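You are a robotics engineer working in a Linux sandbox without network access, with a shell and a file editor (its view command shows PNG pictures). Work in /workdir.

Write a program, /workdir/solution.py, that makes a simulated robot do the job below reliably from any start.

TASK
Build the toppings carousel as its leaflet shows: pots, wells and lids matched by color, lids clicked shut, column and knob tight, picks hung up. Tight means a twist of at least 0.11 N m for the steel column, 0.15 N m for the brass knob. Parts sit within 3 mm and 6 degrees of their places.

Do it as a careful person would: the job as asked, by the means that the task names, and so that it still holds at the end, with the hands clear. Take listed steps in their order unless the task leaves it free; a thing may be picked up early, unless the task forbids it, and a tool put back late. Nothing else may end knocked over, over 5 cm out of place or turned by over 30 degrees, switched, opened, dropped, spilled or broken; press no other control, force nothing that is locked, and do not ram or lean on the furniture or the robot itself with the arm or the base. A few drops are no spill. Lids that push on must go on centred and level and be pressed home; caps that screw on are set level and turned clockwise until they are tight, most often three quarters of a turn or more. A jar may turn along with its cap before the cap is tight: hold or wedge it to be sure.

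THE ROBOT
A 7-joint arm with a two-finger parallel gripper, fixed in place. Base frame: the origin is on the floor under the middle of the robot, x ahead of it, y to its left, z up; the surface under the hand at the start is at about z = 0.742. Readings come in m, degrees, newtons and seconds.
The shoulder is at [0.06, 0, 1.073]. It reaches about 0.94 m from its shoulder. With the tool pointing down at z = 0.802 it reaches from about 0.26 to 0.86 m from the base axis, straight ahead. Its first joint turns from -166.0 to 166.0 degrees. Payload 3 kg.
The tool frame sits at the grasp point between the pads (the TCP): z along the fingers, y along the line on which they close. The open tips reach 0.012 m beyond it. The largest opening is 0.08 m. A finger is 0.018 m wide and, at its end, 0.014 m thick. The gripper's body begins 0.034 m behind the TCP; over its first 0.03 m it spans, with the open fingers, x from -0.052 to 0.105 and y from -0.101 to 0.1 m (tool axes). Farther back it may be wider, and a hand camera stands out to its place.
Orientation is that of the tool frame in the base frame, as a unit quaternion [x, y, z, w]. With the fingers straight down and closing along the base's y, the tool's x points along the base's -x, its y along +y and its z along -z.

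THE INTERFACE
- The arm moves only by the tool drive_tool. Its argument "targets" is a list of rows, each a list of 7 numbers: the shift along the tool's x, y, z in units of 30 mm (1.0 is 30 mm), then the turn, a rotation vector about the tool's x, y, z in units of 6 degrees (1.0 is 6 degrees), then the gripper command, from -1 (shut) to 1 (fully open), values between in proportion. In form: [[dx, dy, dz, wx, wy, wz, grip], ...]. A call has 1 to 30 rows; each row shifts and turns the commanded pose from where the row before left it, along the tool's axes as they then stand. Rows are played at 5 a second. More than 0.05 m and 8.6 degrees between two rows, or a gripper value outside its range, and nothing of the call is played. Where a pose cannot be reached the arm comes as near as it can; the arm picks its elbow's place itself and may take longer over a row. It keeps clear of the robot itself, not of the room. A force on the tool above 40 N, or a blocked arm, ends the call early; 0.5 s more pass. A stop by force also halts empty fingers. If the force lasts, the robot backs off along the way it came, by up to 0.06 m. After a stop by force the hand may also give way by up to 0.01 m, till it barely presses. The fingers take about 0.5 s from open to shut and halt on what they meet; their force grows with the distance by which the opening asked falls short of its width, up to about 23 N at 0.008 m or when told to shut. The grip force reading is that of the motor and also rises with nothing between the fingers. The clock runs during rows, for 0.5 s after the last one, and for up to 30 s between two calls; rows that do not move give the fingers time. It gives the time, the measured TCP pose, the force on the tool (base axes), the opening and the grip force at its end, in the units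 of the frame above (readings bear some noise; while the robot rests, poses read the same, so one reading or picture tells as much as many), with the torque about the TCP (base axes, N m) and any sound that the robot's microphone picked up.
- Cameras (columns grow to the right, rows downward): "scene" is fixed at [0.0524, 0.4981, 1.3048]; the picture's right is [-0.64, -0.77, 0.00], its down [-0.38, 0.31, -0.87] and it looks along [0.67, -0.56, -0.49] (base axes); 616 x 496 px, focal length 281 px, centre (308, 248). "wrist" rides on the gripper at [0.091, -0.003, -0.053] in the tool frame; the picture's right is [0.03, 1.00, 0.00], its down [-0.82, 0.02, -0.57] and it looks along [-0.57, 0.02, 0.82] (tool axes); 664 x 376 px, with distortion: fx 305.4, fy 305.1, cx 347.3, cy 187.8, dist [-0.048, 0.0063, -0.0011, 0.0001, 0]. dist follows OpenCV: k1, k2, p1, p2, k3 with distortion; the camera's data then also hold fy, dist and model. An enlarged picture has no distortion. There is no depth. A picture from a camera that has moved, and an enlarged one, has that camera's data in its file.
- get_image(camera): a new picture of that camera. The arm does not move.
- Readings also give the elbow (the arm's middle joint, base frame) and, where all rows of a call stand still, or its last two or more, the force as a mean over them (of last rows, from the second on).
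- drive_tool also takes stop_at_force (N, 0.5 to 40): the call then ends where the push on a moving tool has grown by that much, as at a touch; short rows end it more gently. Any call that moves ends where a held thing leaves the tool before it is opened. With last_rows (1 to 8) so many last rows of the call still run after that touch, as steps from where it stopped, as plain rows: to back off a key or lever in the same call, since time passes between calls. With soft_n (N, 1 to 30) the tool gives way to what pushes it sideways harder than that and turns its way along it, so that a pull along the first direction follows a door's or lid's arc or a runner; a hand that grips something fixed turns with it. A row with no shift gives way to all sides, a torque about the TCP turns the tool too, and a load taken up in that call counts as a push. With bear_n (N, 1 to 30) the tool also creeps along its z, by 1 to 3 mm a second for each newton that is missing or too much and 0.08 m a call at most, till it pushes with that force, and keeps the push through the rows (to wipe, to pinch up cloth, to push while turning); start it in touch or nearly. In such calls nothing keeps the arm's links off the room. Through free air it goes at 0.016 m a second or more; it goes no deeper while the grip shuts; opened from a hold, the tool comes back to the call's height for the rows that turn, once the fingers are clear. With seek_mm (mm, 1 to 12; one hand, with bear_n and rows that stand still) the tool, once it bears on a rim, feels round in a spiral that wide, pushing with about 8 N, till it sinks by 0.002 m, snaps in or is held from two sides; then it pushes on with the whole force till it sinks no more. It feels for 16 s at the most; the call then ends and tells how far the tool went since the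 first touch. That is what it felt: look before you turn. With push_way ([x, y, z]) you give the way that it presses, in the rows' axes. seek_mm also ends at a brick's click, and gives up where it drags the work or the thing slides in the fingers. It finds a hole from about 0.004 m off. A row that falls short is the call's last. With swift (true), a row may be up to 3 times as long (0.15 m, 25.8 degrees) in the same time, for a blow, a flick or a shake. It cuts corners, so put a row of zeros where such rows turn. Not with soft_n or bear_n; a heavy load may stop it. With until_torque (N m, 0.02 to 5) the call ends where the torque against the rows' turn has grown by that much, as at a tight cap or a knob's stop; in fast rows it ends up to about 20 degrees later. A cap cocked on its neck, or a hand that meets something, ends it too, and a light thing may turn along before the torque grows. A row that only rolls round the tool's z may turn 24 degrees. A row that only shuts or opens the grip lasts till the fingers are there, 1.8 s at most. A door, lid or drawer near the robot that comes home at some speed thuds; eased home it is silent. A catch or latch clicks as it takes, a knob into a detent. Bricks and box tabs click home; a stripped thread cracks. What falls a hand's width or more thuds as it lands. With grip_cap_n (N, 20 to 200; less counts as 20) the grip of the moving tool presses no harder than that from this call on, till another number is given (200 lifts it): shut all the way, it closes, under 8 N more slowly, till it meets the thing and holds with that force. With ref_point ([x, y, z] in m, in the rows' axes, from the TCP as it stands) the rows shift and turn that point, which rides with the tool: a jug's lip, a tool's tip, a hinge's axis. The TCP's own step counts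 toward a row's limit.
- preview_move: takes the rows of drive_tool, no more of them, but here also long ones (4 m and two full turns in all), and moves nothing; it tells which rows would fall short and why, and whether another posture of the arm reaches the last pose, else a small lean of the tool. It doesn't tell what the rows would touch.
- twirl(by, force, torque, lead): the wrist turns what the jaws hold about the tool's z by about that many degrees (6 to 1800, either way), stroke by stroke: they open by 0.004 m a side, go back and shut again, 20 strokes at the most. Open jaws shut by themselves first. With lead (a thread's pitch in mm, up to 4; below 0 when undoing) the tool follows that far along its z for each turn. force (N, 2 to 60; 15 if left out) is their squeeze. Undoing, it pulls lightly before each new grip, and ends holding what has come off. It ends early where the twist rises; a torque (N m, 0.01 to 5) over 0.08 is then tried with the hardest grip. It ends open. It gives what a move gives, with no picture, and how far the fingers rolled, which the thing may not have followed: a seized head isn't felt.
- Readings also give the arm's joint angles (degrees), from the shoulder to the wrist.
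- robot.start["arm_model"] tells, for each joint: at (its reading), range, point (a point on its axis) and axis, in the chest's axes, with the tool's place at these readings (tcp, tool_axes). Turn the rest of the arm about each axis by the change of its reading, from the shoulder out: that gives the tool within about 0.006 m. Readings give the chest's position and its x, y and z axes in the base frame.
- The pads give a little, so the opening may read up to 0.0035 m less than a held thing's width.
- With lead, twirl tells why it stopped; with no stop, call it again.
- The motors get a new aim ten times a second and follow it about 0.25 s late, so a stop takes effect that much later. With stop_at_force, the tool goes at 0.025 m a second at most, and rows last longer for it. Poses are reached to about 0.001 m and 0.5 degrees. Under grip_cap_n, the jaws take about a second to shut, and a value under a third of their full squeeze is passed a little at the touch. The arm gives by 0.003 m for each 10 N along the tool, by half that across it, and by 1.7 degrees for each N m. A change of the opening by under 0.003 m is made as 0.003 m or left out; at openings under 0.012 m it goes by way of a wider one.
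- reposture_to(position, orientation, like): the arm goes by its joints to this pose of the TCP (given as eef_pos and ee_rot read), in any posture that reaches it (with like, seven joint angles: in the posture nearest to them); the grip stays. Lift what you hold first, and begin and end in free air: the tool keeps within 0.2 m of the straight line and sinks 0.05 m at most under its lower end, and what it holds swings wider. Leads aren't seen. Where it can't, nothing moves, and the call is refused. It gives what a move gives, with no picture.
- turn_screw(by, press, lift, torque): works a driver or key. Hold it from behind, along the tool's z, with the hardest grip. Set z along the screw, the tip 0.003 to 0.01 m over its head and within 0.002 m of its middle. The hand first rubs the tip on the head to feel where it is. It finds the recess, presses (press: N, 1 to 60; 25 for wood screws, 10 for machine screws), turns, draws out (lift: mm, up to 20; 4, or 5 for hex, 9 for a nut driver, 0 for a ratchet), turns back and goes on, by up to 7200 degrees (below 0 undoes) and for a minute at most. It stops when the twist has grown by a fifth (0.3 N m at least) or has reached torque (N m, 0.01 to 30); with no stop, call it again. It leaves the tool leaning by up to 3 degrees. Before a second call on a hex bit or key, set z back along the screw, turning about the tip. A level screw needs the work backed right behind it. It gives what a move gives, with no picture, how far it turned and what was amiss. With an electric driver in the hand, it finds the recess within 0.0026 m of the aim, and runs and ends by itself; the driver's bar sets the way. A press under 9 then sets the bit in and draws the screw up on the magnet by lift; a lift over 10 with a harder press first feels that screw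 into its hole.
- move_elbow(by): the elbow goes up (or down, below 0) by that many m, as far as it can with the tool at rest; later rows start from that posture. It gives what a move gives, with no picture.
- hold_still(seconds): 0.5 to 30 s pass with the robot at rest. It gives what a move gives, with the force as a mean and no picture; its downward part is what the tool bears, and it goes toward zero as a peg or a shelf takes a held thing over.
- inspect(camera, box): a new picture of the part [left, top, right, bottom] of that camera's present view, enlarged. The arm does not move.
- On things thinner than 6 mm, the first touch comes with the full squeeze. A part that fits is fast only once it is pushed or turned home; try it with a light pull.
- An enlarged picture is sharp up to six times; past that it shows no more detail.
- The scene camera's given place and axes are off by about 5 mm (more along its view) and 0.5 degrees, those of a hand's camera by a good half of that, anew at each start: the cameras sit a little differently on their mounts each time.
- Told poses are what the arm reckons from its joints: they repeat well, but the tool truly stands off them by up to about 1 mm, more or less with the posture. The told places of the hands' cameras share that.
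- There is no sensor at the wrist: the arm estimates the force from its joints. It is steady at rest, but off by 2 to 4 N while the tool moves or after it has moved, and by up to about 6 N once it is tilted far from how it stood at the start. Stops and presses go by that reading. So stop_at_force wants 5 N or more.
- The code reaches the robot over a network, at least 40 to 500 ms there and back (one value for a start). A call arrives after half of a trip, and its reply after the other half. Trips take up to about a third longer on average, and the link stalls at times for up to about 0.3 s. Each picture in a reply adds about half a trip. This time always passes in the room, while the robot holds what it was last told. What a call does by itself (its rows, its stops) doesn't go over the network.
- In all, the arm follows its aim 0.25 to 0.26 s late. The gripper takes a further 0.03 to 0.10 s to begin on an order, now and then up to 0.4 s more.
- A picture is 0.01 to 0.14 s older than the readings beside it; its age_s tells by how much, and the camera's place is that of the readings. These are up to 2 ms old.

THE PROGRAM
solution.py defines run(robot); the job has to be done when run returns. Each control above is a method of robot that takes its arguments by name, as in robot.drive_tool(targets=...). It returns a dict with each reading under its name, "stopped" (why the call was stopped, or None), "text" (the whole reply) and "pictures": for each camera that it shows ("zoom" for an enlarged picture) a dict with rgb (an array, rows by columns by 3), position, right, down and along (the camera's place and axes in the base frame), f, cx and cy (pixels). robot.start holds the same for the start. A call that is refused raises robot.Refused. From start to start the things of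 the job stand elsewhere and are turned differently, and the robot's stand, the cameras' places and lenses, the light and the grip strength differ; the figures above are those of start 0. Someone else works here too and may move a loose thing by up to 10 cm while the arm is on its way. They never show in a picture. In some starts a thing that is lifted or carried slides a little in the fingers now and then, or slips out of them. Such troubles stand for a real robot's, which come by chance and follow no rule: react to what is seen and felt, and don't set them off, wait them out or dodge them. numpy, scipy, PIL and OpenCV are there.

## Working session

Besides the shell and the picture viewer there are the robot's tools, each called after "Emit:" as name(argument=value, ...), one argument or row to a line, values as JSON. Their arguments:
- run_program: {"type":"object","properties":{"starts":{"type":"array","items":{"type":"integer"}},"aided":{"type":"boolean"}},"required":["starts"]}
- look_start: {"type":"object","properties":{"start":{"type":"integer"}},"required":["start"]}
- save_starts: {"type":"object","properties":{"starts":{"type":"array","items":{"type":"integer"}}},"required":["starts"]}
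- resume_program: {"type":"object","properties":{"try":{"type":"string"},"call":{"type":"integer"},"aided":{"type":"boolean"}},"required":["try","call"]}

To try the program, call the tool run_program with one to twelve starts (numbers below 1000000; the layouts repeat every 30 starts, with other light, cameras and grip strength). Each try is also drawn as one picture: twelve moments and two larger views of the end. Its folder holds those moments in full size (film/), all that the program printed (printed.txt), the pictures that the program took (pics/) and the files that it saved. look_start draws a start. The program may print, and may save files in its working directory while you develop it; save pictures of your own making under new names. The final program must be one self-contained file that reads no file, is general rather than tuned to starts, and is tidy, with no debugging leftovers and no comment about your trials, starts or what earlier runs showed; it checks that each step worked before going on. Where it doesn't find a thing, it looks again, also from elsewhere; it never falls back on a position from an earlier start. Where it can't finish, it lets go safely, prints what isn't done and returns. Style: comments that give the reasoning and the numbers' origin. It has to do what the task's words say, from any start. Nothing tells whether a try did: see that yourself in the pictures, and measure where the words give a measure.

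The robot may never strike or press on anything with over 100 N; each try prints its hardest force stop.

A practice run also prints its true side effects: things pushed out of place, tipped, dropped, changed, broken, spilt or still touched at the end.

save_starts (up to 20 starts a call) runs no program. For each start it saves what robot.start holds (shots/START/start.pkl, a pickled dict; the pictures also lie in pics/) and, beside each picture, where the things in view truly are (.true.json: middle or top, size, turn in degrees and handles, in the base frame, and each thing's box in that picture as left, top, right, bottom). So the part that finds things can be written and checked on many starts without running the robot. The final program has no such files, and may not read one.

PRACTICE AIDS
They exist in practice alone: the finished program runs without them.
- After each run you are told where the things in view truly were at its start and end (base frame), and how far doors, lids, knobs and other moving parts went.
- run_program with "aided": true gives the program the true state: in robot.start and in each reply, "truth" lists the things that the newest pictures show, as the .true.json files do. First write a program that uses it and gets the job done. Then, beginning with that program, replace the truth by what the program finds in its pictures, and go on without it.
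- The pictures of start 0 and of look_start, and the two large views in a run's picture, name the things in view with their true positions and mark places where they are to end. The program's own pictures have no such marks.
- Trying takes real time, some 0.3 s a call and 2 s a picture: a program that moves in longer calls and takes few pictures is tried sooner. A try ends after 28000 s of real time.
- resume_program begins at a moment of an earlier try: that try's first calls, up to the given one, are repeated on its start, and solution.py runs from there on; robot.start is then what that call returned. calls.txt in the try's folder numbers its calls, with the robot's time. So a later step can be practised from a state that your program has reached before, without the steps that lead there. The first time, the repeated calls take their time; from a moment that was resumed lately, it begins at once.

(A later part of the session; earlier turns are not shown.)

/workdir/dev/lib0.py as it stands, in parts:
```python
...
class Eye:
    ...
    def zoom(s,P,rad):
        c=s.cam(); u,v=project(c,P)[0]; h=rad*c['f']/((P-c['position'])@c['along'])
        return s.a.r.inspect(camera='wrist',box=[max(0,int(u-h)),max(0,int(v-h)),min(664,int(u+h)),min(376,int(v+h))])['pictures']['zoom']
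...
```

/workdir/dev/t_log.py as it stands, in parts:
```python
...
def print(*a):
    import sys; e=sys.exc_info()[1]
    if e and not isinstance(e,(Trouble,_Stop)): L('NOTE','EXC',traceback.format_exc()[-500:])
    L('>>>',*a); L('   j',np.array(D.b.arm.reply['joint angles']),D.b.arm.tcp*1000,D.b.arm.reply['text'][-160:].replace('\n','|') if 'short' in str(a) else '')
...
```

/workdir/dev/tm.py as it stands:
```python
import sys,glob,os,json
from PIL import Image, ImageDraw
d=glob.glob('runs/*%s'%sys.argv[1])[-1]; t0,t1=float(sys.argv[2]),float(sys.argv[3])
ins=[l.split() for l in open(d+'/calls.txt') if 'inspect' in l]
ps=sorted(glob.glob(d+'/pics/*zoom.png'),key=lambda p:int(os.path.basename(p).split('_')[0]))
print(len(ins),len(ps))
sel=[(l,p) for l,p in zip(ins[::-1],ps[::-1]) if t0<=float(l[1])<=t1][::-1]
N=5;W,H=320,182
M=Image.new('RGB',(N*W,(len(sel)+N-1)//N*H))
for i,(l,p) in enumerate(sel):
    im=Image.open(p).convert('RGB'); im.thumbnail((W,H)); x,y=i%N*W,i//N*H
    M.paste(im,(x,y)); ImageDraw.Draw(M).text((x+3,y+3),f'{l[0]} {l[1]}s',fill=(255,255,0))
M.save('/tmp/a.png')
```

```bash
cd /workdir && cat src/p7_job*.py
```

```text
# ---------------------------------------------------------------- the job

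class Builder(Hands):
    """Puts the parts together."""

    def __init__(self, robot):
        super().__init__(robot)
        self.slots = {}   # name: number of its well or hole
        self.doubts = []  # what could not be confirmed

    # ---- the carousel as it stands

    def home(self, name):
        """Where a part belongs, as the part that bears it now stands."""
        bearer, height = self.parts[bearer_of(name)], SEATS[kind_of(name)].height
        foot = bearer.mark(self.slots[name], height) if name in self.slots else bearer.up(height)
        return Body(kind_of(name), foot, np.eye(3), self.scale)

    def track(self, name, reach=0.012):
        """Measures a built part, and lets the others follow it. Tells whether it was seen."""
        body = self.sight(name, self.parts[name], reach)
        if body:
            self.parts[name] = body
        if body and body.kind != "pot":
            self.parts["base"] = replace(self.parts["base"], foot=at_height(body.foot, self.table))
            for rider in self.built[1:]:
                self.parts[rider] = replace(self.parts[rider], foot=self.home(rider).foot)
        return body is not None

    def find_carousel(self, point, yaw=0.0, upset=False):
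        """Faces a point of the carousel and measures its place; it may have been pushed."""
        name = "turntable" if "turntable" in self.built else "base"
        offset = point - self.parts[name].foot
        for side in (None, 0, -90, 90):
            if side is not None:
                self.face(self.parts[name].middle, 0.38, side)
                self.track(name, 0.12)
            self.face(self.parts[name].foot + offset, 0.26, yaw)
            if self.track(name):
                if name == "turntable" and (upset or side is not None):  # it may have spun
                    self.read_wells()
                    self.track(name)
                return
        raise Trouble("the carousel is not to be seen")

    def read_wells(self):
        """Tells the wells apart by the coloured rings round them."""
        view, turntable = self.last_view, self.parts["turntable"]
        ring = np.array([heading(angle) for angle in range(0, 360, 10)]) * 24.7 * MM * self.scale
        votes = np.array([[view.read(view.painted[colour], turntable.mark(k, 13.8) + ring).mean()
                           for k in range(5)] for colour in HUES])
        self.slots.update(zip(POTS, linear_sum_assignment(-votes)[1]))

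    def sits_right(self, name, slack=4 * MM):
        """Looks whether a part is in its place, from a second side if need be. A screwed part
        may be off in height by `slack`."""
        self.arm.opening = WIDEST
        yaw = np.clip(wrapped(yaw_of(self.arm.axes) - bearing(self.arm.tcp), 45), -80, 170)
        for side in (yaw, yaw - np.copysign(90, yaw - 45)):
            self.find_carousel(self.home(name).middle, side)
            home = self.home(name)
            body = self.sight(name, replace(home, kind=home.kind.replace("pick", "handle")),
                              0.006, least=0.55)
            if body and name in TWISTS:  # on a stud, what seems a shift is height
                ray = body.middle - self.last_view.eye
                level = at_height(ray, 0)
                body = body.shifted(ray * ((home.foot - body.foot) @ level) / (ray @ level))
            if (body and apart(body.foot, home.foot) < 3 * MM  # task text
                    and abs(body.foot - home.foot)[2] < slack):
                self.parts[name] = replace(body, kind=home.kind)
                return True
        return False

    # ---- fetching

    def clear_ground(self):
        """Moves aside the parts that the carousel would cover or put out of the hand's reach."""
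        carousel = self.carousel
        for name in ORDER[2:-3]:
            body = self.parts.get(name)
            if body is None:
                continue
            obstacles = np.vstack([carousel.skin, self.obstacles(*ORDER[:ORDER.index(name) + 1])])
            if (apart(body.foot, carousel.foot) < carousel.radius + body.radius + 0.015
                    or self.choose_grasp(body, obstacles)[0] < AMPLE):
                self.make_way(name, self.can_grip)
                self.move_aside(name)

    def can_grip(self, name, *without):
        return self.choose_grasp(self.parts[name], self.obstacles(name, *without))[0] > 0

    def make_way(self, name, works):
        """Moves aside those loose neighbours without which something `works` for a part."""
        middle = self.parts[name].middle
        loose = [other for other in ORDER[:-3]
                 if other in self.parts and other not in (name, *self.built)]
        loose = sorted(loose, key=lambda other: apart(self.parts[other].middle, middle))[:4]
        if not works(name) and works(name, *loose):
            for other in loose[::-1]:
                if works(name, *set(loose) - {other}):
                    loose.remove(other)
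            for other in loose:
                self.move_aside(other)

    def move_aside(self, name):
        with suppress(Unreachable):  # it may come free once others have gone
            self.take(name)
            self.put_down()

    def choose_way_in(self, name):
        """(merit, yaw, height at which to let go) for bringing the held part to its place.
        A pick takes whichever free hole leaves most room, and may be let go early."""
        seat, opening = SEATS[kind_of(name)], self.opening_for(self.load, LOOSE)
        choices = [(self.slots.get(name), seat.short)]
        if name in PICKS:
            free = set(range(3)) - {self.slots[pick] for pick in PICKS if pick in self.built}
            choices = [(hole, short) for short in (0, 10, 20) for hole in free]
        offers, rolls = [], (0, 30, 60, 91) if name in TWISTS else [0]  # to start a thread
        for slot, short in choices:
            if name in PICKS:
                self.slots[name] = slot
            foot = self.home(name).up(short)
            best = self.choose_yaw(lambda yaw: [self.carrying(foot, yaw - roll) for roll in rolls],
                                   opening, self.obstacles())
            offers.append((*best, short, slot))
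            if max(offers)[0] > AMPLE:
                break
        merit, yaw, short, slot = max(offers)
        if name in PICKS:
            self.slots[name] = slot
        return merit, yaw, short

    def fetch(self, name):
        """Takes a part, and takes it anew till it is held so that it can go into its place."""
        for enough in (MM, MM, SCANT, SCANT, SCANT):
            if not self.held:
                if name not in self.parts:
                    self.seek(name)
                self.make_way(name, self.can_grip)
                try:
                    self.take(name)
                except Unreachable:
                    self.make_way(name, self.choose_hold)
                    self.draw_out(name)
                    continue
            # A thread is started by rolling the wrist, so it has to lie on the tool's axis.
            if name in PICKS or self.slant < (4 if name in TWISTS else 45):
                best = abs(self.slant - LEANS.get(kind_of(name), 0)) < 2  # no grip would do better
                if self.choose_way_in(name)[0] > (SCANT if best or name in PICKS else enough):
                    return
            self.put_down()
        raise Trouble(f"no room to bring the {name} to its place")

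    # ---- fitting

    def missing(self, name):
        """How far the held part still is over its place, in mm of the outlines."""
        foot = self.arm.tcp + self.arm.axes @ self.load.foot
        return self.home(name).local(foot)[2] / MM

    def line_up(self, name):
        """Brings the held part just over the mouth of its place. Its bearer is measured from
        this very posture of the arm, so that the arm's own error drops out."""
        _, yaw, short = self.choose_way_in(name)
        mouth = SEATS[kind_of(name)].mouth
        tilt = max(self.slant - 42, 0)  # leaning further, the camera would look past the bearer
        self.travel(*self.carrying(self.home(name).up(mouth + 45), yaw, tilt))
        # The held turntable fills the camera's view; its base was measured just before. Once on,
        # it leaves only the stud in sight, which is enough to aim at but too small to search for.
        landmark = "turntable" if name == "column" else bearer_of(name)
        if name != "turntable" and not self.track(landmark):
            raise Trouble(f"the {landmark} is not where it was")
        if name == "column":
            self.track("base", 2 * MM)
        self.check_load()
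        for gap in (15, 5, 5):
            self.drive(self.arm.settle(*self.carrying(self.home(name).up(mouth + gap), yaw)))
            if not self.check_load() and gap < 10:
                break
        return yaw, short

    def thread_catches(self, foot, yaw):
        """Gives the held part a quarter turn on its stud, and tries it with a light pull:
        a loose part would follow the hand by more than half the way."""
        arm = self.arm
        foot = at_height(foot, (arm.tcp + arm.axes @ self.load.foot)[2] - 0.7 * MM)
        self.drive(arm.follow([self.carrying(foot, yaw - turn) for turn in range(0, 92, 7)], 0.01))
        before = arm.tcp
        self.drive(arm.move(before + UP * 3 * MM, pace=MM))  # 10 N at most, as the arm gives
        caught = arm.tcp[2] - before[2] < 1.3 * MM
        arm.feel(before - UP * 2 * MM)
        return caught

    def insert(self, name):
        """Lowers the held part into its place by touch. Where it meets a rim it taps round in
        growing circles; rubbing round would swing it in the fingers."""
        arm, seat = self.arm, SEATS[kind_of(name)]
        yaw, short = self.line_up(name)
        hovers = short >= 10  # it is let go before it lands
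        centre, taps, lowest = np.zeros(3), list(TAPS), seat.mouth
        while taps:
            aside = centre + turned(UP * yaw) @ taps.pop(0)
            home = self.home(name).shifted(aside)
            if aside.any():
                rise = max(self.missing(name), 0 if seat.slides else seat.mouth) + 2
                self.drive(arm.move(arm.aim[0] + UP * (rise - self.missing(name)) * MM))
                self.drive(arm.settle(*self.carrying(home.up(rise), yaw)))
            arm.feel(*self.carrying(home.up(short if hovers else short - 7), yaw))
            self.drive()
            if not -2.5 < self.missing(name) - short < (0.5 if name in LIDS else 2.5):
                self.check_load(pushed=True)
            left, body = self.missing(name), self.load.from_frame(arm.tcp, arm.axes)
            if left < short - 5 and not hovers:
                raise Trouble(f"the {name} met no seat")
            if name in TWISTS:
                if left < short + 3 and self.thread_catches(home.foot, yaw):
                    return
            elif name in LIDS and body.tilt > 5:  # cocked: its high side rests on the pot's rim
                centre, taps = aside - heading(angle_of(body.axis)) * 1.5 * MM, TAPS[:len(taps)]
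                continue
            elif left < short + 2.5 or (left < seat.slides and len(taps) < len(TAPS) - 2):
                return
            if left < lowest - 3:
                centre, taps, lowest = aside, list(TAPS[1:]), left
        raise Trouble(f"the {name} does not go in")

    def click_shut(self, name):
        """Presses the lid's middle with the shut fingers, by steps of 5 N, till it clicks.
        The stiffest lid takes about 25 N (task text)."""
        arm = self.arm
        top = self.home(name).up(13) + UP * TIP
        _, yaw = self.choose_yaw(lambda yaw: [(top + UP * 0.01, attitude(yaw))], 0,
                                 self.obstacles())
        arm.jaws(0)
        self.travel(top + UP * 0.01, attitude(yaw))
        arm.feel(top - UP * 0.005)
        # A lid that stands high is cocked, and pressing would not mend that.
        for _ in range(12 * (arm.tcp[2] < top[2] + 4 * MM)):
            if "snap" in arm.heard or arm.reply["wrist_force"][2] > 32:
                break
            arm.move(arm.aim[0] - UP * 1.5 * MM, pace=MM)
        self.drive(arm.move(top + UP * 0.02))
        if "snap" not in arm.heard:
            self.seated = None
            self.lose(name)
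            raise Trouble(f"the {name} did not click")

    def borne_twist(self, body):
        """Turns on with the full grip. Gives the twist that the part bore: the drop of the
        reading as the jaws open. It is read at once, since the pads creep."""
        arm = self.arm
        arm.jaws(0)
        self.drive(arm.roll(8))
        loaded = arm.reply["torque"][2]
        arm.jaws(self.opening_for(body, LOOSE))
        return loaded - arm.reply["torque"][2]

    def screw_tight(self, name):
        """Screws a started part down till it has borne clearly more than the twist asked. That
        has to show three times, as the friction of the wrist can feign it once."""
        arm, body, asked = self.arm, self.parts[name], TWISTS[name]
        stroke = range(0, 131, 26)  # of twirl
        _, yaw = self.choose_yaw(lambda yaw: [self.grasp_pose(body, yaw - a, 0) for a in stroke],
                                 self.opening_for(body), self.obstacles(name), 15)
        self.grip(name, yaw, 0)
        borne = [0.0] * 3
        for _ in range(7):
            before = arm.tcp
            stopped = arm.note(self.robot.twirl(by=360 if borne[-2] > asked / 2 else 1080, force=30,
                                                torque=asked + 0.05, lead=PITCH))
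            self.parts[name] = self.parts[name].shifted(UP * (arm.tcp - before)[2])
            arm.jaws(self.opening_for(body, LOOSE))
            if "hold nothing" in stopped:
                raise Trouble(f"the fingers lost the {name}")
            if arm.joints[6] > -20:  # back from the wrist's stop, along the last stroke
                self.drive(arm.roll(-100))
            # A weak grip slips before twirl stops, so near the seat the twist is measured anyway.
            if self.home(name).local(self.parts[name].foot)[2] < (5 if stopped else 3.5) * MM:
                twists = []
                while len(twists) < 3 or len(twists) < 10 and np.mean(twists) > 0.03:
                    twists.append(self.borne_twist(body))
                    borne = sorted(borne + twists[-1:])
                    if borne[-3] > 1.15 * asked:
                        return
        if borne[-3] < 0.75 * asked:
            raise Trouble(f"the {name} does not get tight")
        if borne[-3] < asked:
            self.doubts.append(f"the {name} bore only {borne[-3]:.2f} N m")

    def mount(self, name):
        """One step of the leaflet. After a mishap it goes on from where things stand."""
        if self.seated != name:
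            if name == "turntable":
                self.clear_ground()
            self.fetch(name)
            self.arm.heard = ""
            self.insert(name)
            self.seated = name
            self.release()
        if kind_of(name) == "lid" and "snap" not in self.arm.heard:
            self.click_shut(name)
        if name in TWISTS:
            self.screw_tight(name)
        if not self.sits_right(name):
            self.lose(name)
            raise Trouble(f"the {name} does not sit right")
        if name == "turntable":
            self.read_wells()
        self.built.append(name)
        self.seated = None

    # ---- mishaps

    def back_off(self):
        """Lifts the hand from wherever it was stopped. A part that is stuck is let go, as
        pulling harder would lift the carousel."""
        arm = self.arm
        arm.stay(3)
        if self.load and arm.width < 3 * MM:
            self.last_at[self.held], self.held, self.load = arm.tcp, None, None
        if arm.tcp[2] < self.table + 0.25:
            goal = arm.chain.within_reach(arm.aim[0] + UP * 0.06, arm.axes)
            stuck = arm.feel(goal, pace=5 * MM, force=10) > 0.01 and "force" in arm.stopped
            if stuck and self.load:
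                self.release()

    def recover(self, name, attempt):
        """Frees the hand, and finds out how everything stands."""
        self.back_off()
        if self.load and (self.held not in PICKS or attempt > 2):  # for a fresh grip
            self.check_load(pushed=True)
            self.put_down()
        self.find_carousel(self.parts["base"].middle, upset=True)
        view = self.last_view
        for pot, lid in zip(POTS, LIDS):  # a falling part may knock a pot out of its well
            if (pot in self.built and lid in self.parts and not self.held
                    and apart(self.parts[lid].foot, self.parts[pot].foot) > 0.04
                    and view.support(self.parts[pot], self.others(pot)) < 0.3
                    and not self.sits_right(pot)):
                self.built.remove(pot)
                self.lose(pot)
        if not self.held and name not in self.parts:
            near = apart(self.last_at[name], self.parts["base"].foot) < 0.1
            there = (near and (name not in PICKS or name in self.slots)
                     and self.sits_right(name, slack=10 * MM))
            # What has fallen into its place is put in anew, but for the ring, which is too deep.
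            self.seated = name if there and name in (self.seated, "ring") else None
        for part in ORDER:
            if part not in self.parts and not self.held:
                self.seek(part)

    # ---- the whole

    @property
    def left(self):
        return [name for name in ORDER if name not in self.built]

    def build(self):
        """Takes the leaflet's steps in their order, each anew until it has worked."""
        mishaps, upset, name = Counter(), False, "search"
        while self.left:
            try:
                if name == "search":
                    self.take_stock(out=(0.45, 0.36, 0.6)[mishaps[name] % 3])
                elif upset:
                    self.recover(name, mishaps[name])
                upset, name = False, self.left[0]
                self.mount(name)
            except (Trouble, self.robot.Refused) as trouble:
                print(f"Mishap: {trouble}.")
                upset = True
                mishaps[name] += 1
                if mishaps[name] == TRIES:
                    raise Trouble(f"the {name} failed {TRIES} times") from None
        # Later steps may have upset what only stands or hangs. A lid tells for its pot too.
        self.doubts += [f"the {name} is not seen in its place"
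                        for name in LIDS + PICKS[:-1] if not self.sits_right(name)]

    def stand_clear(self):
        """Ends with empty fingers, high over the table."""
        self.back_off()
        for _ in range(3):
            with suppress(Trouble, self.robot.Refused):
                if self.load:
                    self.put_down()
        if self.load:  # with no free spot to be had, it is lowered onto whatever lies below
            self.arm.feel(at_height(self.arm.tcp, self.table + TIP), pace=5 * MM)
        self.arm.jaws(WIDEST)
        self.load = None
        self.park(bearing(self.arm.tcp), bearing(self.arm.tcp))


def run(robot):
    """Builds the carousel, takes the hand away and tells what, if anything, is not done."""
    builder = Builder(robot)
    for stage in (builder.build, builder.stand_clear):
        try:
            stage()
        except Exception as trouble:  # whatever ends the work, the hand still has to let go
            print(f"Stopped: {trouble}.")
    undone = builder.left + builder.doubts
    print(f"Not done: {', '.join(undone)}." if undone else "The carousel is built.")
```

```bash
cd /workdir && python3 dev/tm.py 048_start37525 640 756; awk '$2>=640 && $2<=760' runs/048_start37525/calls.txt | cut -c1-200
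```

```text
251 251
321 640.5 s drive_tool
322 641.4 s drive_tool
323 641.6 s inspect
324 642.5 s inspect
325 644.7 s drive_tool
326 645.6 s drive_tool
327 646.5 s drive_tool
328 647.4 s drive_tool
329 647.6 s inspect
330 649.0 s drive_tool
331 649.9 s drive_tool
332 650.8 s drive_tool
333 651.0 s inspect
334 654.5 s drive_tool
335 656.1 s drive_tool
336 657.2 s drive_tool
337 658.9 s drive_tool
338 661.8 s drive_tool
339 662.0 s inspect
340 662.8 s inspect
341 669.6 s drive_tool
342 669.8 s inspect
343 672.2 s drive_tool
344 673.1 s drive_tool
345 674.0 s drive_tool
346 674.9 s drive_tool
347 675.1 s inspect
348 677.5 s drive_tool
349 679.3 s drive_tool
350 679.5 s inspect
351 680.9 s drive_tool
352 688.6 s drive_tool
353 688.8 s inspect
354 689.6 s inspect
355 691.9 s drive_tool
356 692.8 s drive_tool
357 693.6 s drive_tool
358 693.8 s inspect
359 695.3 s drive_tool
360 695.5 s inspect
361 699.1 s drive_tool
362 700.6 s drive_tool
363 701.7 s drive_tool
364 703.4 s drive_tool
365 706.3 s drive_tool
366 706.5 s inspect
367 707.4 s inspect
368 711.9 s drive_tool
369 712.1 s inspect
370 714.6 s drive_tool
371 715.5 s drive_tool
372 716.4 s drive_tool
373 717.2 s drive_tool
374 717.4 s inspect
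375 719.9 s drive_tool
376 721.7 s drive_tool
377 721.9 s inspect
378 723.3 s drive_tool
379 729.4 s drive_tool
380 729.6 s inspect
381 730.5 s inspect
382 732.7 s drive_tool
383 733.6 s drive_tool
384 734.5 s drive_tool
385 735.4 s drive_tool
386 735.6 s inspect
387 737.0 s drive_tool
388 738.0 s drive_tool
389 738.8 s drive_tool
390 739.7 s drive_tool
391 739.9 s inspect
392 743.5 s drive_tool
393 745.1 s drive_tool
394 746.4 s drive_tool
395 748.1 s drive_tool
396 752.3 s drive_tool
397 752.5 s inspect
398 753.4 s inspect
```

View /tmp/a.png

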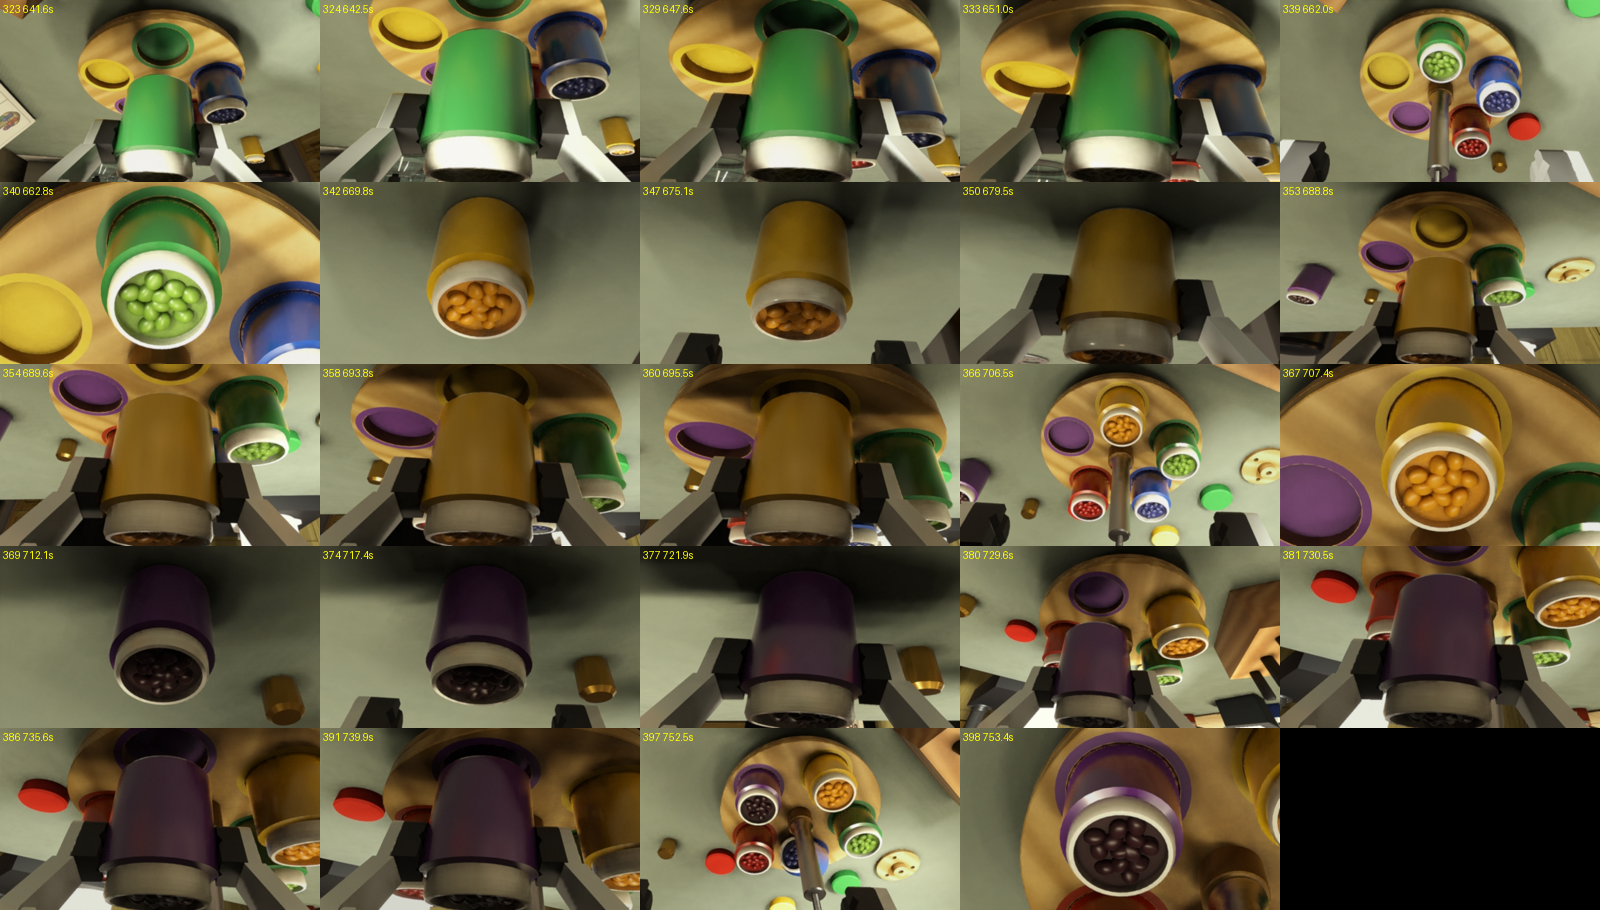

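```bash
cd /workdir && cat src/p6*.py
```

```text
# ---------------------------------------------------------------- handling a part

PULL = 0.04  # how far a part is drawn at a time


def tips_depth(lean):
    """How high over a floor the TCP has to stay: the pads' lowest edge, and the arm's error."""
    return TIP * np.cos(np.radians(lean)) + 9 * MM * abs(np.sin(np.radians(lean))) + 1.3 * MM


class Hands(Bench):
    """Takes parts up, sets them down, and stands them up again after a fall."""

    def __init__(self, robot):
        super().__init__(robot)
        self.held = None        # name of the part in the fingers
        self.seated = None      # and of the one that is in its place, but not yet fast or checked
        self.bumps = Counter()  # name: how often in a row the hand met something at that part

    @property
    def carousel(self):
        return replace(self.parts["base"], kind="carousel")

    def opening_for(self, body, spare=0.014):
        return min(2 * GRIPS[body.kind][0] * MM * self.scale + spare, WIDEST)

    @staticmethod
    def grasp_pose(body, yaw, lean):
        """The tool's pose that holds a body: as deep as the fingertips may go."""
        _, height, floor = GRIPS[body.kind]
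        if body.kind == "column" and body.fallen:  # nearer its middle, or its weight swings it
            height = 60
        if body.kind == "pot" and body.tilt > 135:  # nearer its bottom, or that meets the palm
            height = 18
        axes, contact = attitude(yaw, lean), body.up(height)
        lowest = body.span[0] if body.fallen else body.up(floor)[2]
        short = max(lowest + tips_depth(lean) - contact[2], 0) / np.cos(np.radians(lean))
        return contact - short * axes[:, 2], axes

    def choose_grasp(self, body, obstacles, enough=AMPLE):
        """(merit, yaw, lean) with which to take a part: the handiest lean that is good `enough`.

        Over a fallen part the hand leans toward the top end, which leaves it most swing to
        stand it up, and with the camera uppermost, which then sees the part from the side.
        """
        yaws = bearing(body.foot) + np.arange(0, 360, 12)
        choices = [(yaws, lean)
                   for lean in (LEANS.get(body.kind, 0), 12, 22, 0, -12, -22, 30, -30, -40)]
        if body.fallen:  # the jaws may come a little askew, as they set it square
            shy = 80 * (body.kind == "pick")  # with the camera below, its point would not show
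            costs = sorted((less + abs(skew) + shy * (turn > 0), turn + skew, lean)
                           for skew in ((0, 9, -9, 18, -18) if body.lies else [0])
                           for less in range(0, 85, 4)
                           for turn, lean in ((0, less - 52), (180, 32 - less)))
            choices = [([angle_of(body.axis) + turn] if body.lies else yaws, lean)
                       for _, turn, lean in costs]
        offers = []
        for yaws, lean in choices:
            offers += [(self.merit(obstacles, *self.grasp_pose(body, yaw, lean),
                                   self.opening_for(body)), yaw, lean) for yaw in yaws]
            if max(offers)[0] > enough:
                break
        return max(offers)

    def remeasure(self, name):
        """Looks at a part again. Gives how far it is from where it was thought to be."""
        before = self.parts[name]
        # The camera skims the wide turntable, where the arm's 1 mm of error would spoil the match.
        body = self.sight(name, before, leeway=1 if name == "turntable" else 0)
        if before.kind in ("lid", "knob") and name != self.seated:  # from afar, sides look alike
            rival = overturned(self.last_view, body or before, self.others(name))
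            if rival:
                self.parts[name] = rival
                raise Trouble(f"the {name} lies another way")
        if body is None:
            self.lose(name)
            raise Trouble(f"the {name} is not where it was")
        self.parts[name] = body
        return apart(body.middle, before.middle)

    def grip(self, name, yaw, lean):
        """Shuts the fingers on a part. It is measured at each stage, as someone may move it."""
        arm, body = self.arm, self.parts[name]
        tcp, axes = self.grasp_pose(body, yaw, lean)
        clear = body.span[1] - tcp[2] + TIP + 0.008  # the fingertips just over its top
        arm.opening = self.opening_for(body)
        self.travel(tcp + UP * (clear + 0.04), axes)
        self.remeasure(name)
        if body.lies:
            yaw += angle_of(self.parts[name].axis) - angle_of(body.axis)
        tcp, axes = self.grasp_pose(self.parts[name], yaw, lean)
        self.drive(arm.settle(tcp + UP * clear, axes))
        if self.remeasure(name) > (8 if body.fallen else 3) * MM:
            raise Trouble(f"the {name} moved")
        tcp, axes = self.grasp_pose(self.parts[name], yaw, lean)
        if arm.feel(tcp, axes, 5 * MM) > 3 * MM:
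            self.bumps[name] += 1
            raise Trouble("the hand met something")
        self.bumps[name] = 0
        arm.jaws(0)
        if not self.spans(body):
            arm.jaws(self.opening_for(body))
            raise Trouble(f"the fingers missed the {name}")

    def spans(self, body):
        """Whether the opening is that of this part; the pads give by up to 3.5 mm."""
        return abs(self.arm.width + MM - self.opening_for(body, 0)) < 3.5 * MM

    def take(self, name):
        """Grips a part, notes how it sits in the fingers, and lifts it. After a bump it tries
        the roomiest grip."""
        arm = self.arm
        merit, yaw, lean = self.choose_grasp(self.parts[name], self.obstacles(name),
                                             1.0 if self.bumps[name] else AMPLE)
        if merit < SCANT or self.bumps[name] > 1 and self.choose_hold(name):
            self.bumps[name] = 0
            raise Unreachable(f"no way to the {name}")
        if arm.askew > 45:
            self.park(bearing(self.parts[name].foot), yaw)
        self.grip(name, yaw, lean)
        body = self.parts.pop(name)
        load = body.in_frame(arm.tcp, arm.axes)
        # The jaws have centred it and set it square to them.
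        square = Rotation.align_vectors([load.axis * [1, 0, 1]], [load.axis])[0].as_matrix()
        load = load.swung(square, load.pivot).shifted(-load.pivot * [0, 1, 0])
        # It still rests where it was, so its height is known; the sharp outlines of ring and
        # hanger tell it better yet. Its size as this picture shows it is kept for later ones.
        view = arm.view(body.middle, body.bulk + 0.006, from_hand=True)
        if body.kind in ("ring", "hanger"):
            load = fit([view], load, shift=(1, 0.3, 0.6), size=0.002)
        load = fit([view], load, shift=(1, 0.3, 0.1), size=0.01)
        self.held, self.load = name, replace(load, kind=kind_of(name))
        lift = 0.056 * self.scale if body.kind == "handle" else 0.012  # a pick leaves its block
        stuck = arm.feel(arm.aim[0] + UP * lift, pace=5 * MM, force=12) > 5 * MM
        self.drive(stuck and f"the {name} is stuck")

    def check_load(self, pushed=False):
        """Measures the held part, which may have slid in the fingers. Tells whether it has."""
        arm, load = self.arm, self.load
        view = arm.view(arm.tcp + arm.axes @ load.middle, load.bulk + 0.008, from_hand=True)
        others = [body.in_frame(arm.tcp, arm.axes) for body in self.others()]
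        self.load = slid(view, load, others, pushed)
        return self.load is not load

    @property
    def slant(self):
        """The angle between the held part's axis and the tool's."""
        return 180 - self.load.tilt

    def carrying(self, foot, yaw, tilt=0.0):
        """The tool's pose that brings the held part's foot there, with its axis at that tilt."""
        lean = np.degrees(np.arctan2(-self.load.axis[0], -self.load.axis[2]))  # holds it upright
        axes = attitude(yaw, lean - np.copysign(tilt, lean + 10))
        sunk = (self.load.skin - self.load.foot) @ axes[2]  # a tilted part rests on its rim
        return foot - axes @ self.load.foot - UP * sunk.min(), axes

    def choose_yaw(self, poses_at, opening, obstacles, step=6):
        """(merit, yaw) for the yaw at which the worst of poses_at(yaw) is best."""
        return max((min(self.merit(obstacles, *pose, opening) for pose in poses_at(yaw)), yaw)
                   for yaw in range(0, 360, step))

    def release(self):
        """Lets go and draws the fingers off upwards."""
        arm = self.arm
        body = replace(self.load.from_frame(arm.tcp, arm.axes), scale=self.scale)
        self.parts[self.held], self.held, self.load = body, None, None
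        arm.jaws(self.opening_for(body, LOOSE))
        self.drive(arm.move(at_height(arm.aim[0], body.span[1] + TIP + 0.015), pace=0.01))

    def roominess(self, radius, *skipped):
        """For each cell of the plan, how well a part of that radius would lie there: on bare
        table, in easy reach and out of the carousel's way. Beyond 45 mm, room counts little."""
        taken = ~self.top | (self.heights > 0.012)
        for body in (self.carousel, *self.others(*skipped)):
            taken |= distances(body.middle) < (body.bulk if body.fallen else body.radius)
        room = CELL * (ndimage.distance_transform_edt(~taken)
                       - ndimage.distance_transform_edt(taken)) - radius
        return np.minimum(room, 0.04 + room / 9) - 3 * (abs(OUT - 0.57) - 0.14).clip(0)

    def settled(self, tcp, axes):
        """How the held part comes to rest when it is let go from this pose of the tool."""
        body = replace(self.load.from_frame(tcp, axes), scale=self.scale)
        rest = min([0, *FALLEN.get(body.kind, ())], key=lambda rest: abs(rest - body.tilt))
        sway = turned(turn_of(righting(body.axis)) * (1 - rest / max(body.tilt, 1)))
        return body.swung(sway, body.middle).resting(self.table)

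    def choose_rest(self):
        """Spot, yaw and tilt at which to let the held part go: upright, or so nearly that it
        rights itself, if the hand can swing that far; else on its side. A pick can only lie.
        With foresight, the next grip has room beside the built carousel, and can lean enough."""
        def poses_at(yaw):
            yield self.carrying(spot, yaw, tilt)
            body = self.settled(*self.carrying(spot, yaw, tilt))
            if foresight and body.lies:
                yield self.grasp_pose(body, angle_of(body.axis), -48)
            elif foresight:
                yield self.grasp_pose(body, yaw, LEANS.get(body.kind, 0))

        load, spots = self.load, []
        tilts = (88, 70, 50) if load.kind == "pick" else (0, 6, 12, 90, 92, 94, 98, 106, 180)
        worth = self.roominess(load.radius + 0.07 * (self.slant > 45)) - distances(self.arm.tcp) / 6
        for _ in range(5):
            spots.append(PLAN.reshape(-1, 3)[worth.argmax()] + UP * self.table)
            worth[distances(spots[-1]) < 0.08] = -np.inf
        for foresight in (True, False):
            obstacles = np.vstack([self.obstacles(), *[self.carousel.skin] * foresight])
            for tilt, spot in product(tilts, spots):
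                merit, yaw = self.choose_yaw(poses_at, self.opening_for(load), obstacles, 12)
                if merit > 2 * AMPLE * foresight:
                    return spot, yaw, tilt
        raise Trouble(f"no room to put the {self.held} down")

    def put_down(self):
        """Sets the held part on a free spot of the table, by touch."""
        arm, name = self.arm, self.held
        spot, yaw, tilt = self.choose_rest()
        self.travel(*self.carrying(spot + UP * 0.02, yaw, tilt))
        self.check_load()
        self.drive(arm.move(*self.carrying(spot + UP * 0.008, yaw, tilt)))
        arm.feel(*self.carrying(spot - UP * 0.002, yaw, tilt), force=6)
        body = self.settled(arm.tcp, arm.axes)
        # A lid on its edge would tip back onto its heavy top. Pressed on with about 7 N and drawn
        # along the table, it trips the other way, and its middle sinks by 5 mm.
        trips = body.kind == "lid" and body.lies
        if trips:
            arm.move(arm.aim[0] - UP * 2 * MM)
            arm.feel(arm.aim[0] - heading(angle_of(body.axis)) * 0.03 - UP * 5 * MM, force=20)
        self.release()
        self.parts[name] = body
        if trips:
            self.lose(name)

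    # ---- parts that no grip gets at

    @staticmethod
    def holds(body, way):
        """(fingertips' place, yaw, opening) for each hold by which a part can be drawn that way:
        shut fingers in a well or behind the part, or a pinch on one that lies."""
        ahead, floor = heading(way), max(body.span[0], body.span[1] - 0.03)
        if body.kind == "turntable":
            wells = sorted((body.mark(k, 6.3) for k in range(5)), key=apart)[:2]
            return [(well + ahead * 5 * MM, yaw, 0) for well in wells
                    for yaw in bearing(well) + np.array([0, 180, -30, 30, -90, 90])]
        skin = body.skin - body.middle
        back = (skin @ ahead)[abs(skin @ heading(way + 90)) < 0.018].min() - 0.013
        holds = [(at_height(body.middle + ahead * back, floor), way + turn, 0) for turn in (0, 180)]
        if abs(body.tilt - 90) < 10:
            pinches = [(body.middle, 90, body.height)]
            if body.height > 0.06:
                pinches = [(body.foot + share * body.height * body.axis, 0, 2 * body.radius)
                           for share in (0.45, 0.92)]
            holds[:0] = [(at_height(place, floor), angle_of(body.axis) + turn + side, width + 0.014)
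                         for place, turn, width in pinches for side in (0, 180)]
        return holds

    def hold_pose(self, body, way, number, lean):
        place, yaw, opening = self.holds(body, way)[number]
        axes = attitude(yaw, lean)
        return at_height(place - TIP * axes[:, 2], place[2] + tips_depth(lean)), axes, opening

    def choose_hold(self, name, *without):
        """(way, number of the hold, lean) to draw a part to a roomier place; None if none does."""
        body, obstacles = self.parts[name], self.obstacles(name, *without)
        if body.span[0] > self.table + 0.01:  # in its block, or on the carousel
            return None
        worth, nearest = self.roominess(body.radius, name, *without), KDTree(obstacles).query

        def worth_of(shift):
            return worth.flat[distances(body.middle + shift).argmin()]

        for way in sorted(range(0, 360, 20), key=lambda way: -worth_of(heading(way) * PULL)):
            shifts = np.linspace(0, heading(way) * PULL, 5)
            gaps = [nearest(body.skin + shift)[0].min() for shift in shifts]
            if worth_of(shifts[-1]) > worth_of(0) and min(gaps[1:]) > min(gaps[0], 6 * MM):
                for lean, number in product((0, 12, -12, 22, -22, 30, -30, -38, -45),
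                                            range(len(self.holds(body, way)))):
                    tcp, axes, opening = self.hold_pose(body, way, number, lean)
                    if all(self.merit(obstacles, tcp + shift, axes, opening) > 0
                           for shift in shifts[::2]):
                        return way, number, lean
        return None

    def draw_out(self, name):
        """Draws a part along the table, into the open or within reach."""
        arm, choice = self.arm, self.choose_hold(name)
        if not choice:
            self.lose(name)
            raise Trouble(f"no way to the {name}")
        tcp, axes, opening = self.hold_pose(self.parts[name], *choice)
        over = UP * (self.parts[name].span[1] - tcp[2] + 0.025)
        arm.jaws(opening)
        self.park(bearing(tcp), yaw_of(axes))
        self.travel(tcp + over + UP * 0.03, axes)
        if self.remeasure(name) > 8 * MM:
            raise Trouble(f"the {name} moved")
        tcp, axes, _ = self.hold_pose(self.parts[name], *choice)
        self.drive(arm.settle(tcp + over, axes))
        self.lose(name)
        if arm.feel(tcp, axes, 3 * MM) < 3 * MM:
            arm.jaws(0)
            arm.feel(tcp + heading(choice[0]) * PULL + UP * MM, axes, 3 * MM, force=12)
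            arm.jaws(opening)
        self.drive(arm.move(arm.aim[0] + over, axes, 0.01))
```

```bash
cd /workdir && cp solution.py /tmp/tidy.py && cat > solution.py <<'E'
def run(robot):
    print({k: v for k, v in robot.start.items() if k in ("time_s", "eef_pos", "ee_rot", "wrist_force", "width", "stopped")})
E
python3 - <<'E'
import glob,os
from PIL import Image
d='runs/048_start37525'
ins=[l.split() for l in open(d+'/calls.txt') if 'inspect' in l]
ps=sorted(glob.glob(d+'/pics/*zoom.png'),key=lambda p:int(os.path.basename(p).split('_')[0]))
m={int(l[0]):p for l,p in zip(ins,ps)}
M=Image.new('RGB',(1328,752))
for i,c in enumerate((366,380,386,397)):
    im=Image.open(m[c]).convert('RGB'); im.thumbnail((664,376)); M.paste(im,(i%2*664,i//2*376))
M.save('/tmp/a.png')
E
```

```text
(no output)
```

View /tmp/a.png

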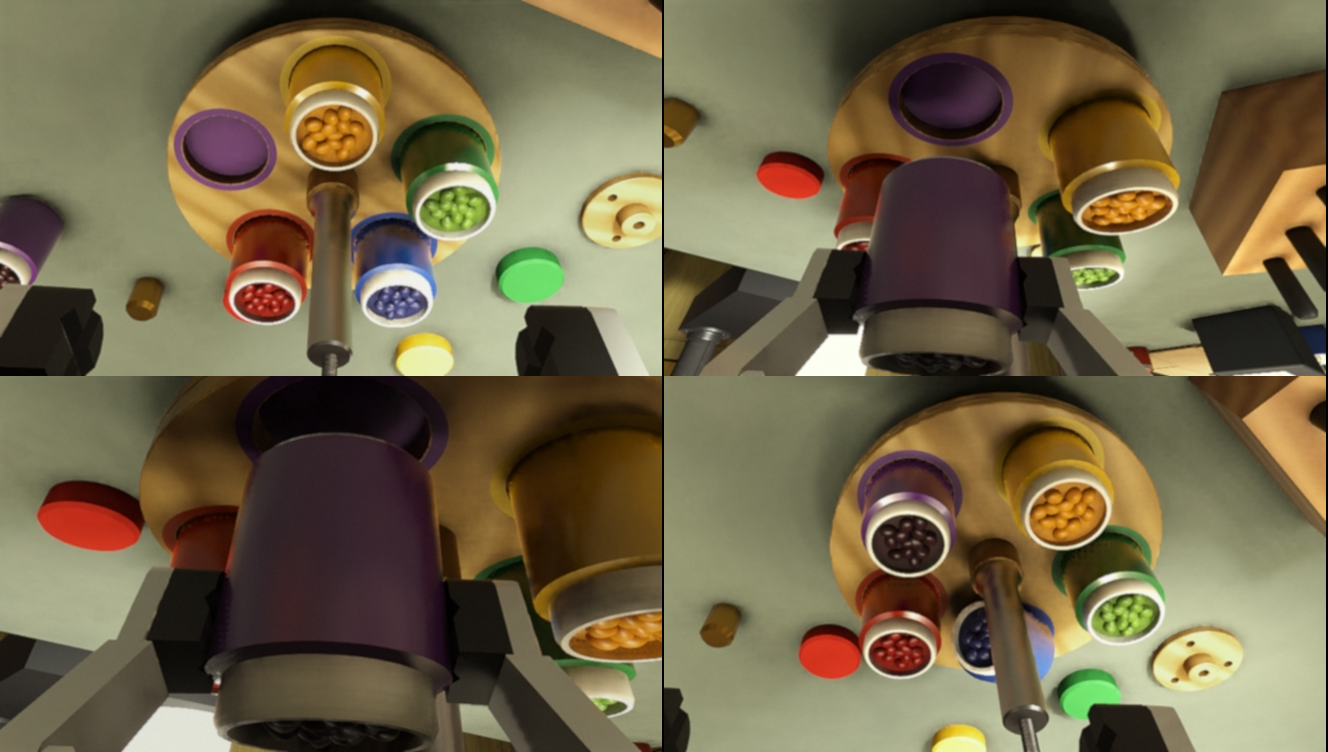

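Emit:
resume_program(
  try="048_start37525",
  call=380,
)

```text
start 37525: the program ran to its end; ended at 730 s after 0 calls; force stops 0; side effects: carousel purple pot is still touched; picture: runs/054_start37525/film.png
truly, at the start (base frame, m): carousel base middle [0.65, 0.213, 0.778], turned 179.0 degrees; brass ring middle [0.755, -0.073, 0.747], turned 131.0 degrees; bamboo turntable middle [0.752, 0.548, 0.757], turned -79.0 degrees; pick hanger middle [0.577, 0.017, 0.749], turned -105.0 degrees; red topping pot middle [0.501, 0.446, 0.767], turned -101.0 degrees; blue topping pot middle [0.399, 0.335, 0.767], turned 100.0 degrees; green topping pot middle [0.548, 0.619, 0.767], turned 103.0 degrees; yellow topping pot middle [0.361, 0.444, 0.767], turned 179.0 degrees; purple topping pot middle [0.591, 0.433, 0.767], turned 94.0 degrees; fruit pick middle [0.78, 0.107, 0.791], turned -18.0 degrees; fruit pick middle [0.759, 0.065, 0.791], turned -7.0 degrees; fruit pick middle [0.739, 0.022, 0.791], turned -132.0 degrees; steel column middle [0.776, 0.233, 0.799], turned 79.0 degrees; brass knob middle [0.819, 0.258, 0.753], turned 146.0 degrees; red pot lid middle [0.552, 0.268, 0.748], turned 68.0 degrees; blue pot lid middle [0.901, -0.009, 0.748], turned -78.0 degrees
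truly, at the end (base frame, m): bamboo turntable middle [0.65, 0.213, 0.787], turned -131.0 degrees; pick hanger middle [0.577, 0.017, 0.749], turned -105.0 degrees; red topping pot middle [0.603, 0.254, 0.802], turned -175.0 degrees; blue topping pot middle [0.597, 0.182, 0.802], turned 92.0 degrees; green topping pot middle [0.664, 0.153, 0.802], turned 141.0 degrees; yellow topping pot middle [0.712, 0.208, 0.802], turned -99.0 degrees; purple topping pot middle [0.675, 0.271, 0.858], turned 145.0 degrees; fruit pick middle [0.78, 0.107, 0.791], turned -18.0 degrees; fruit pick middle [0.759, 0.065, 0.791], turned -7.0 degrees; fruit pick middle [0.739, 0.022, 0.791], turned -132.0 degrees; steel column middle [0.65, 0.213, 0.862], turned 65.0 degrees; brass knob middle [0.516, 0.367, 0.753], turned 163.0 degrees; red pot lid middle [0.506, 0.285, 0.748], turned 76.0 degrees; blue pot lid middle [0.901, -0.009, 0.748], turned -78.0 degrees; green pot lid middle [0.52, 0.079, 0.748], turned 58.0 degrees; yellow pot lid middle [0.423, 0.155, 0.748], turned 86.0 degrees
{'stopped': None, 'time_s': 729.6, 'eef_pos': [0.6762, 0.2718, 0.8684], 'ee_rot': [0.925, 0.357, -0.123, 0.049], 'wrist_force': [-1.0, -0.1, -0.3], 'width': 0.0456}
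```

Emit:
resume_program(
  try="048_start37525",
  call=395,
)

```text
start 37525: the program ran to its end; ended at 748 s after 0 calls; force stops 0; side effects: the hand isn't clear of carousel purple pot; picture: runs/055_start37525/film.png
truly, at the start (base frame, m): carousel base middle [0.65, 0.213, 0.778], turned 179.0 degrees; brass ring middle [0.755, -0.073, 0.747], turned 131.0 degrees; bamboo turntable middle [0.752, 0.548, 0.757], turned -79.0 degrees; pick hanger middle [0.577, 0.017, 0.749], turned -105.0 degrees; red topping pot middle [0.501, 0.446, 0.767], turned -101.0 degrees; blue topping pot middle [0.399, 0.335, 0.767], turned 100.0 degrees; green topping pot middle [0.548, 0.619, 0.767], turned 103.0 degrees; yellow topping pot middle [0.361, 0.444, 0.767], turned 179.0 degrees; purple topping pot middle [0.591, 0.433, 0.767], turned 94.0 degrees; fruit pick middle [0.78, 0.107, 0.791], turned -18.0 degrees; fruit pick middle [0.759, 0.065, 0.791], turned -7.0 degrees; fruit pick middle [0.739, 0.022, 0.791], turned -132.0 degrees; steel column middle [0.776, 0.233, 0.799], turned 79.0 degrees; brass knob middle [0.819, 0.258, 0.753], turned 146.0 degrees; red pot lid middle [0.552, 0.268, 0.748], turned 68.0 degrees; blue pot lid middle [0.901, -0.009, 0.748], turned -78.0 degrees
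truly, at the end (base frame, m): bamboo turntable middle [0.65, 0.213, 0.787], turned -131.0 degrees; pick hanger middle [0.577, 0.017, 0.749], turned -105.0 degrees; red topping pot middle [0.603, 0.254, 0.802], turned -175.0 degrees; blue topping pot middle [0.597, 0.182, 0.802], turned 91.0 degrees; green topping pot middle [0.664, 0.153, 0.802], turned 141.0 degrees; yellow topping pot middle [0.712, 0.208, 0.802], turned -99.0 degrees; purple topping pot middle [0.675, 0.272, 0.802], turned 145.0 degrees; fruit pick middle [0.78, 0.107, 0.791], turned -18.0 degrees; fruit pick middle [0.759, 0.065, 0.791], turned -7.0 degrees; fruit pick middle [0.739, 0.022, 0.791], turned -132.0 degrees; steel column middle [0.65, 0.213, 0.862], turned 65.0 degrees; brass knob middle [0.516, 0.367, 0.753], turned 163.0 degrees; red pot lid middle [0.506, 0.285, 0.748], turned 76.0 degrees; blue pot lid middle [0.901, -0.009, 0.748], turned -78.0 degrees; green pot lid middle [0.52, 0.079, 0.748], turned 58.0 degrees; yellow pot lid middle [0.423, 0.155, 0.748], turned 86.0 degrees
{'stopped': None, 'time_s': 748.1, 'eef_pos': [0.6756, 0.2715, 0.8554], 'ee_rot': [0.925, 0.357, -0.123, 0.046], 'wrist_force': [-0.8, 0.8, 0.4], 'width': 0.0536}
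```

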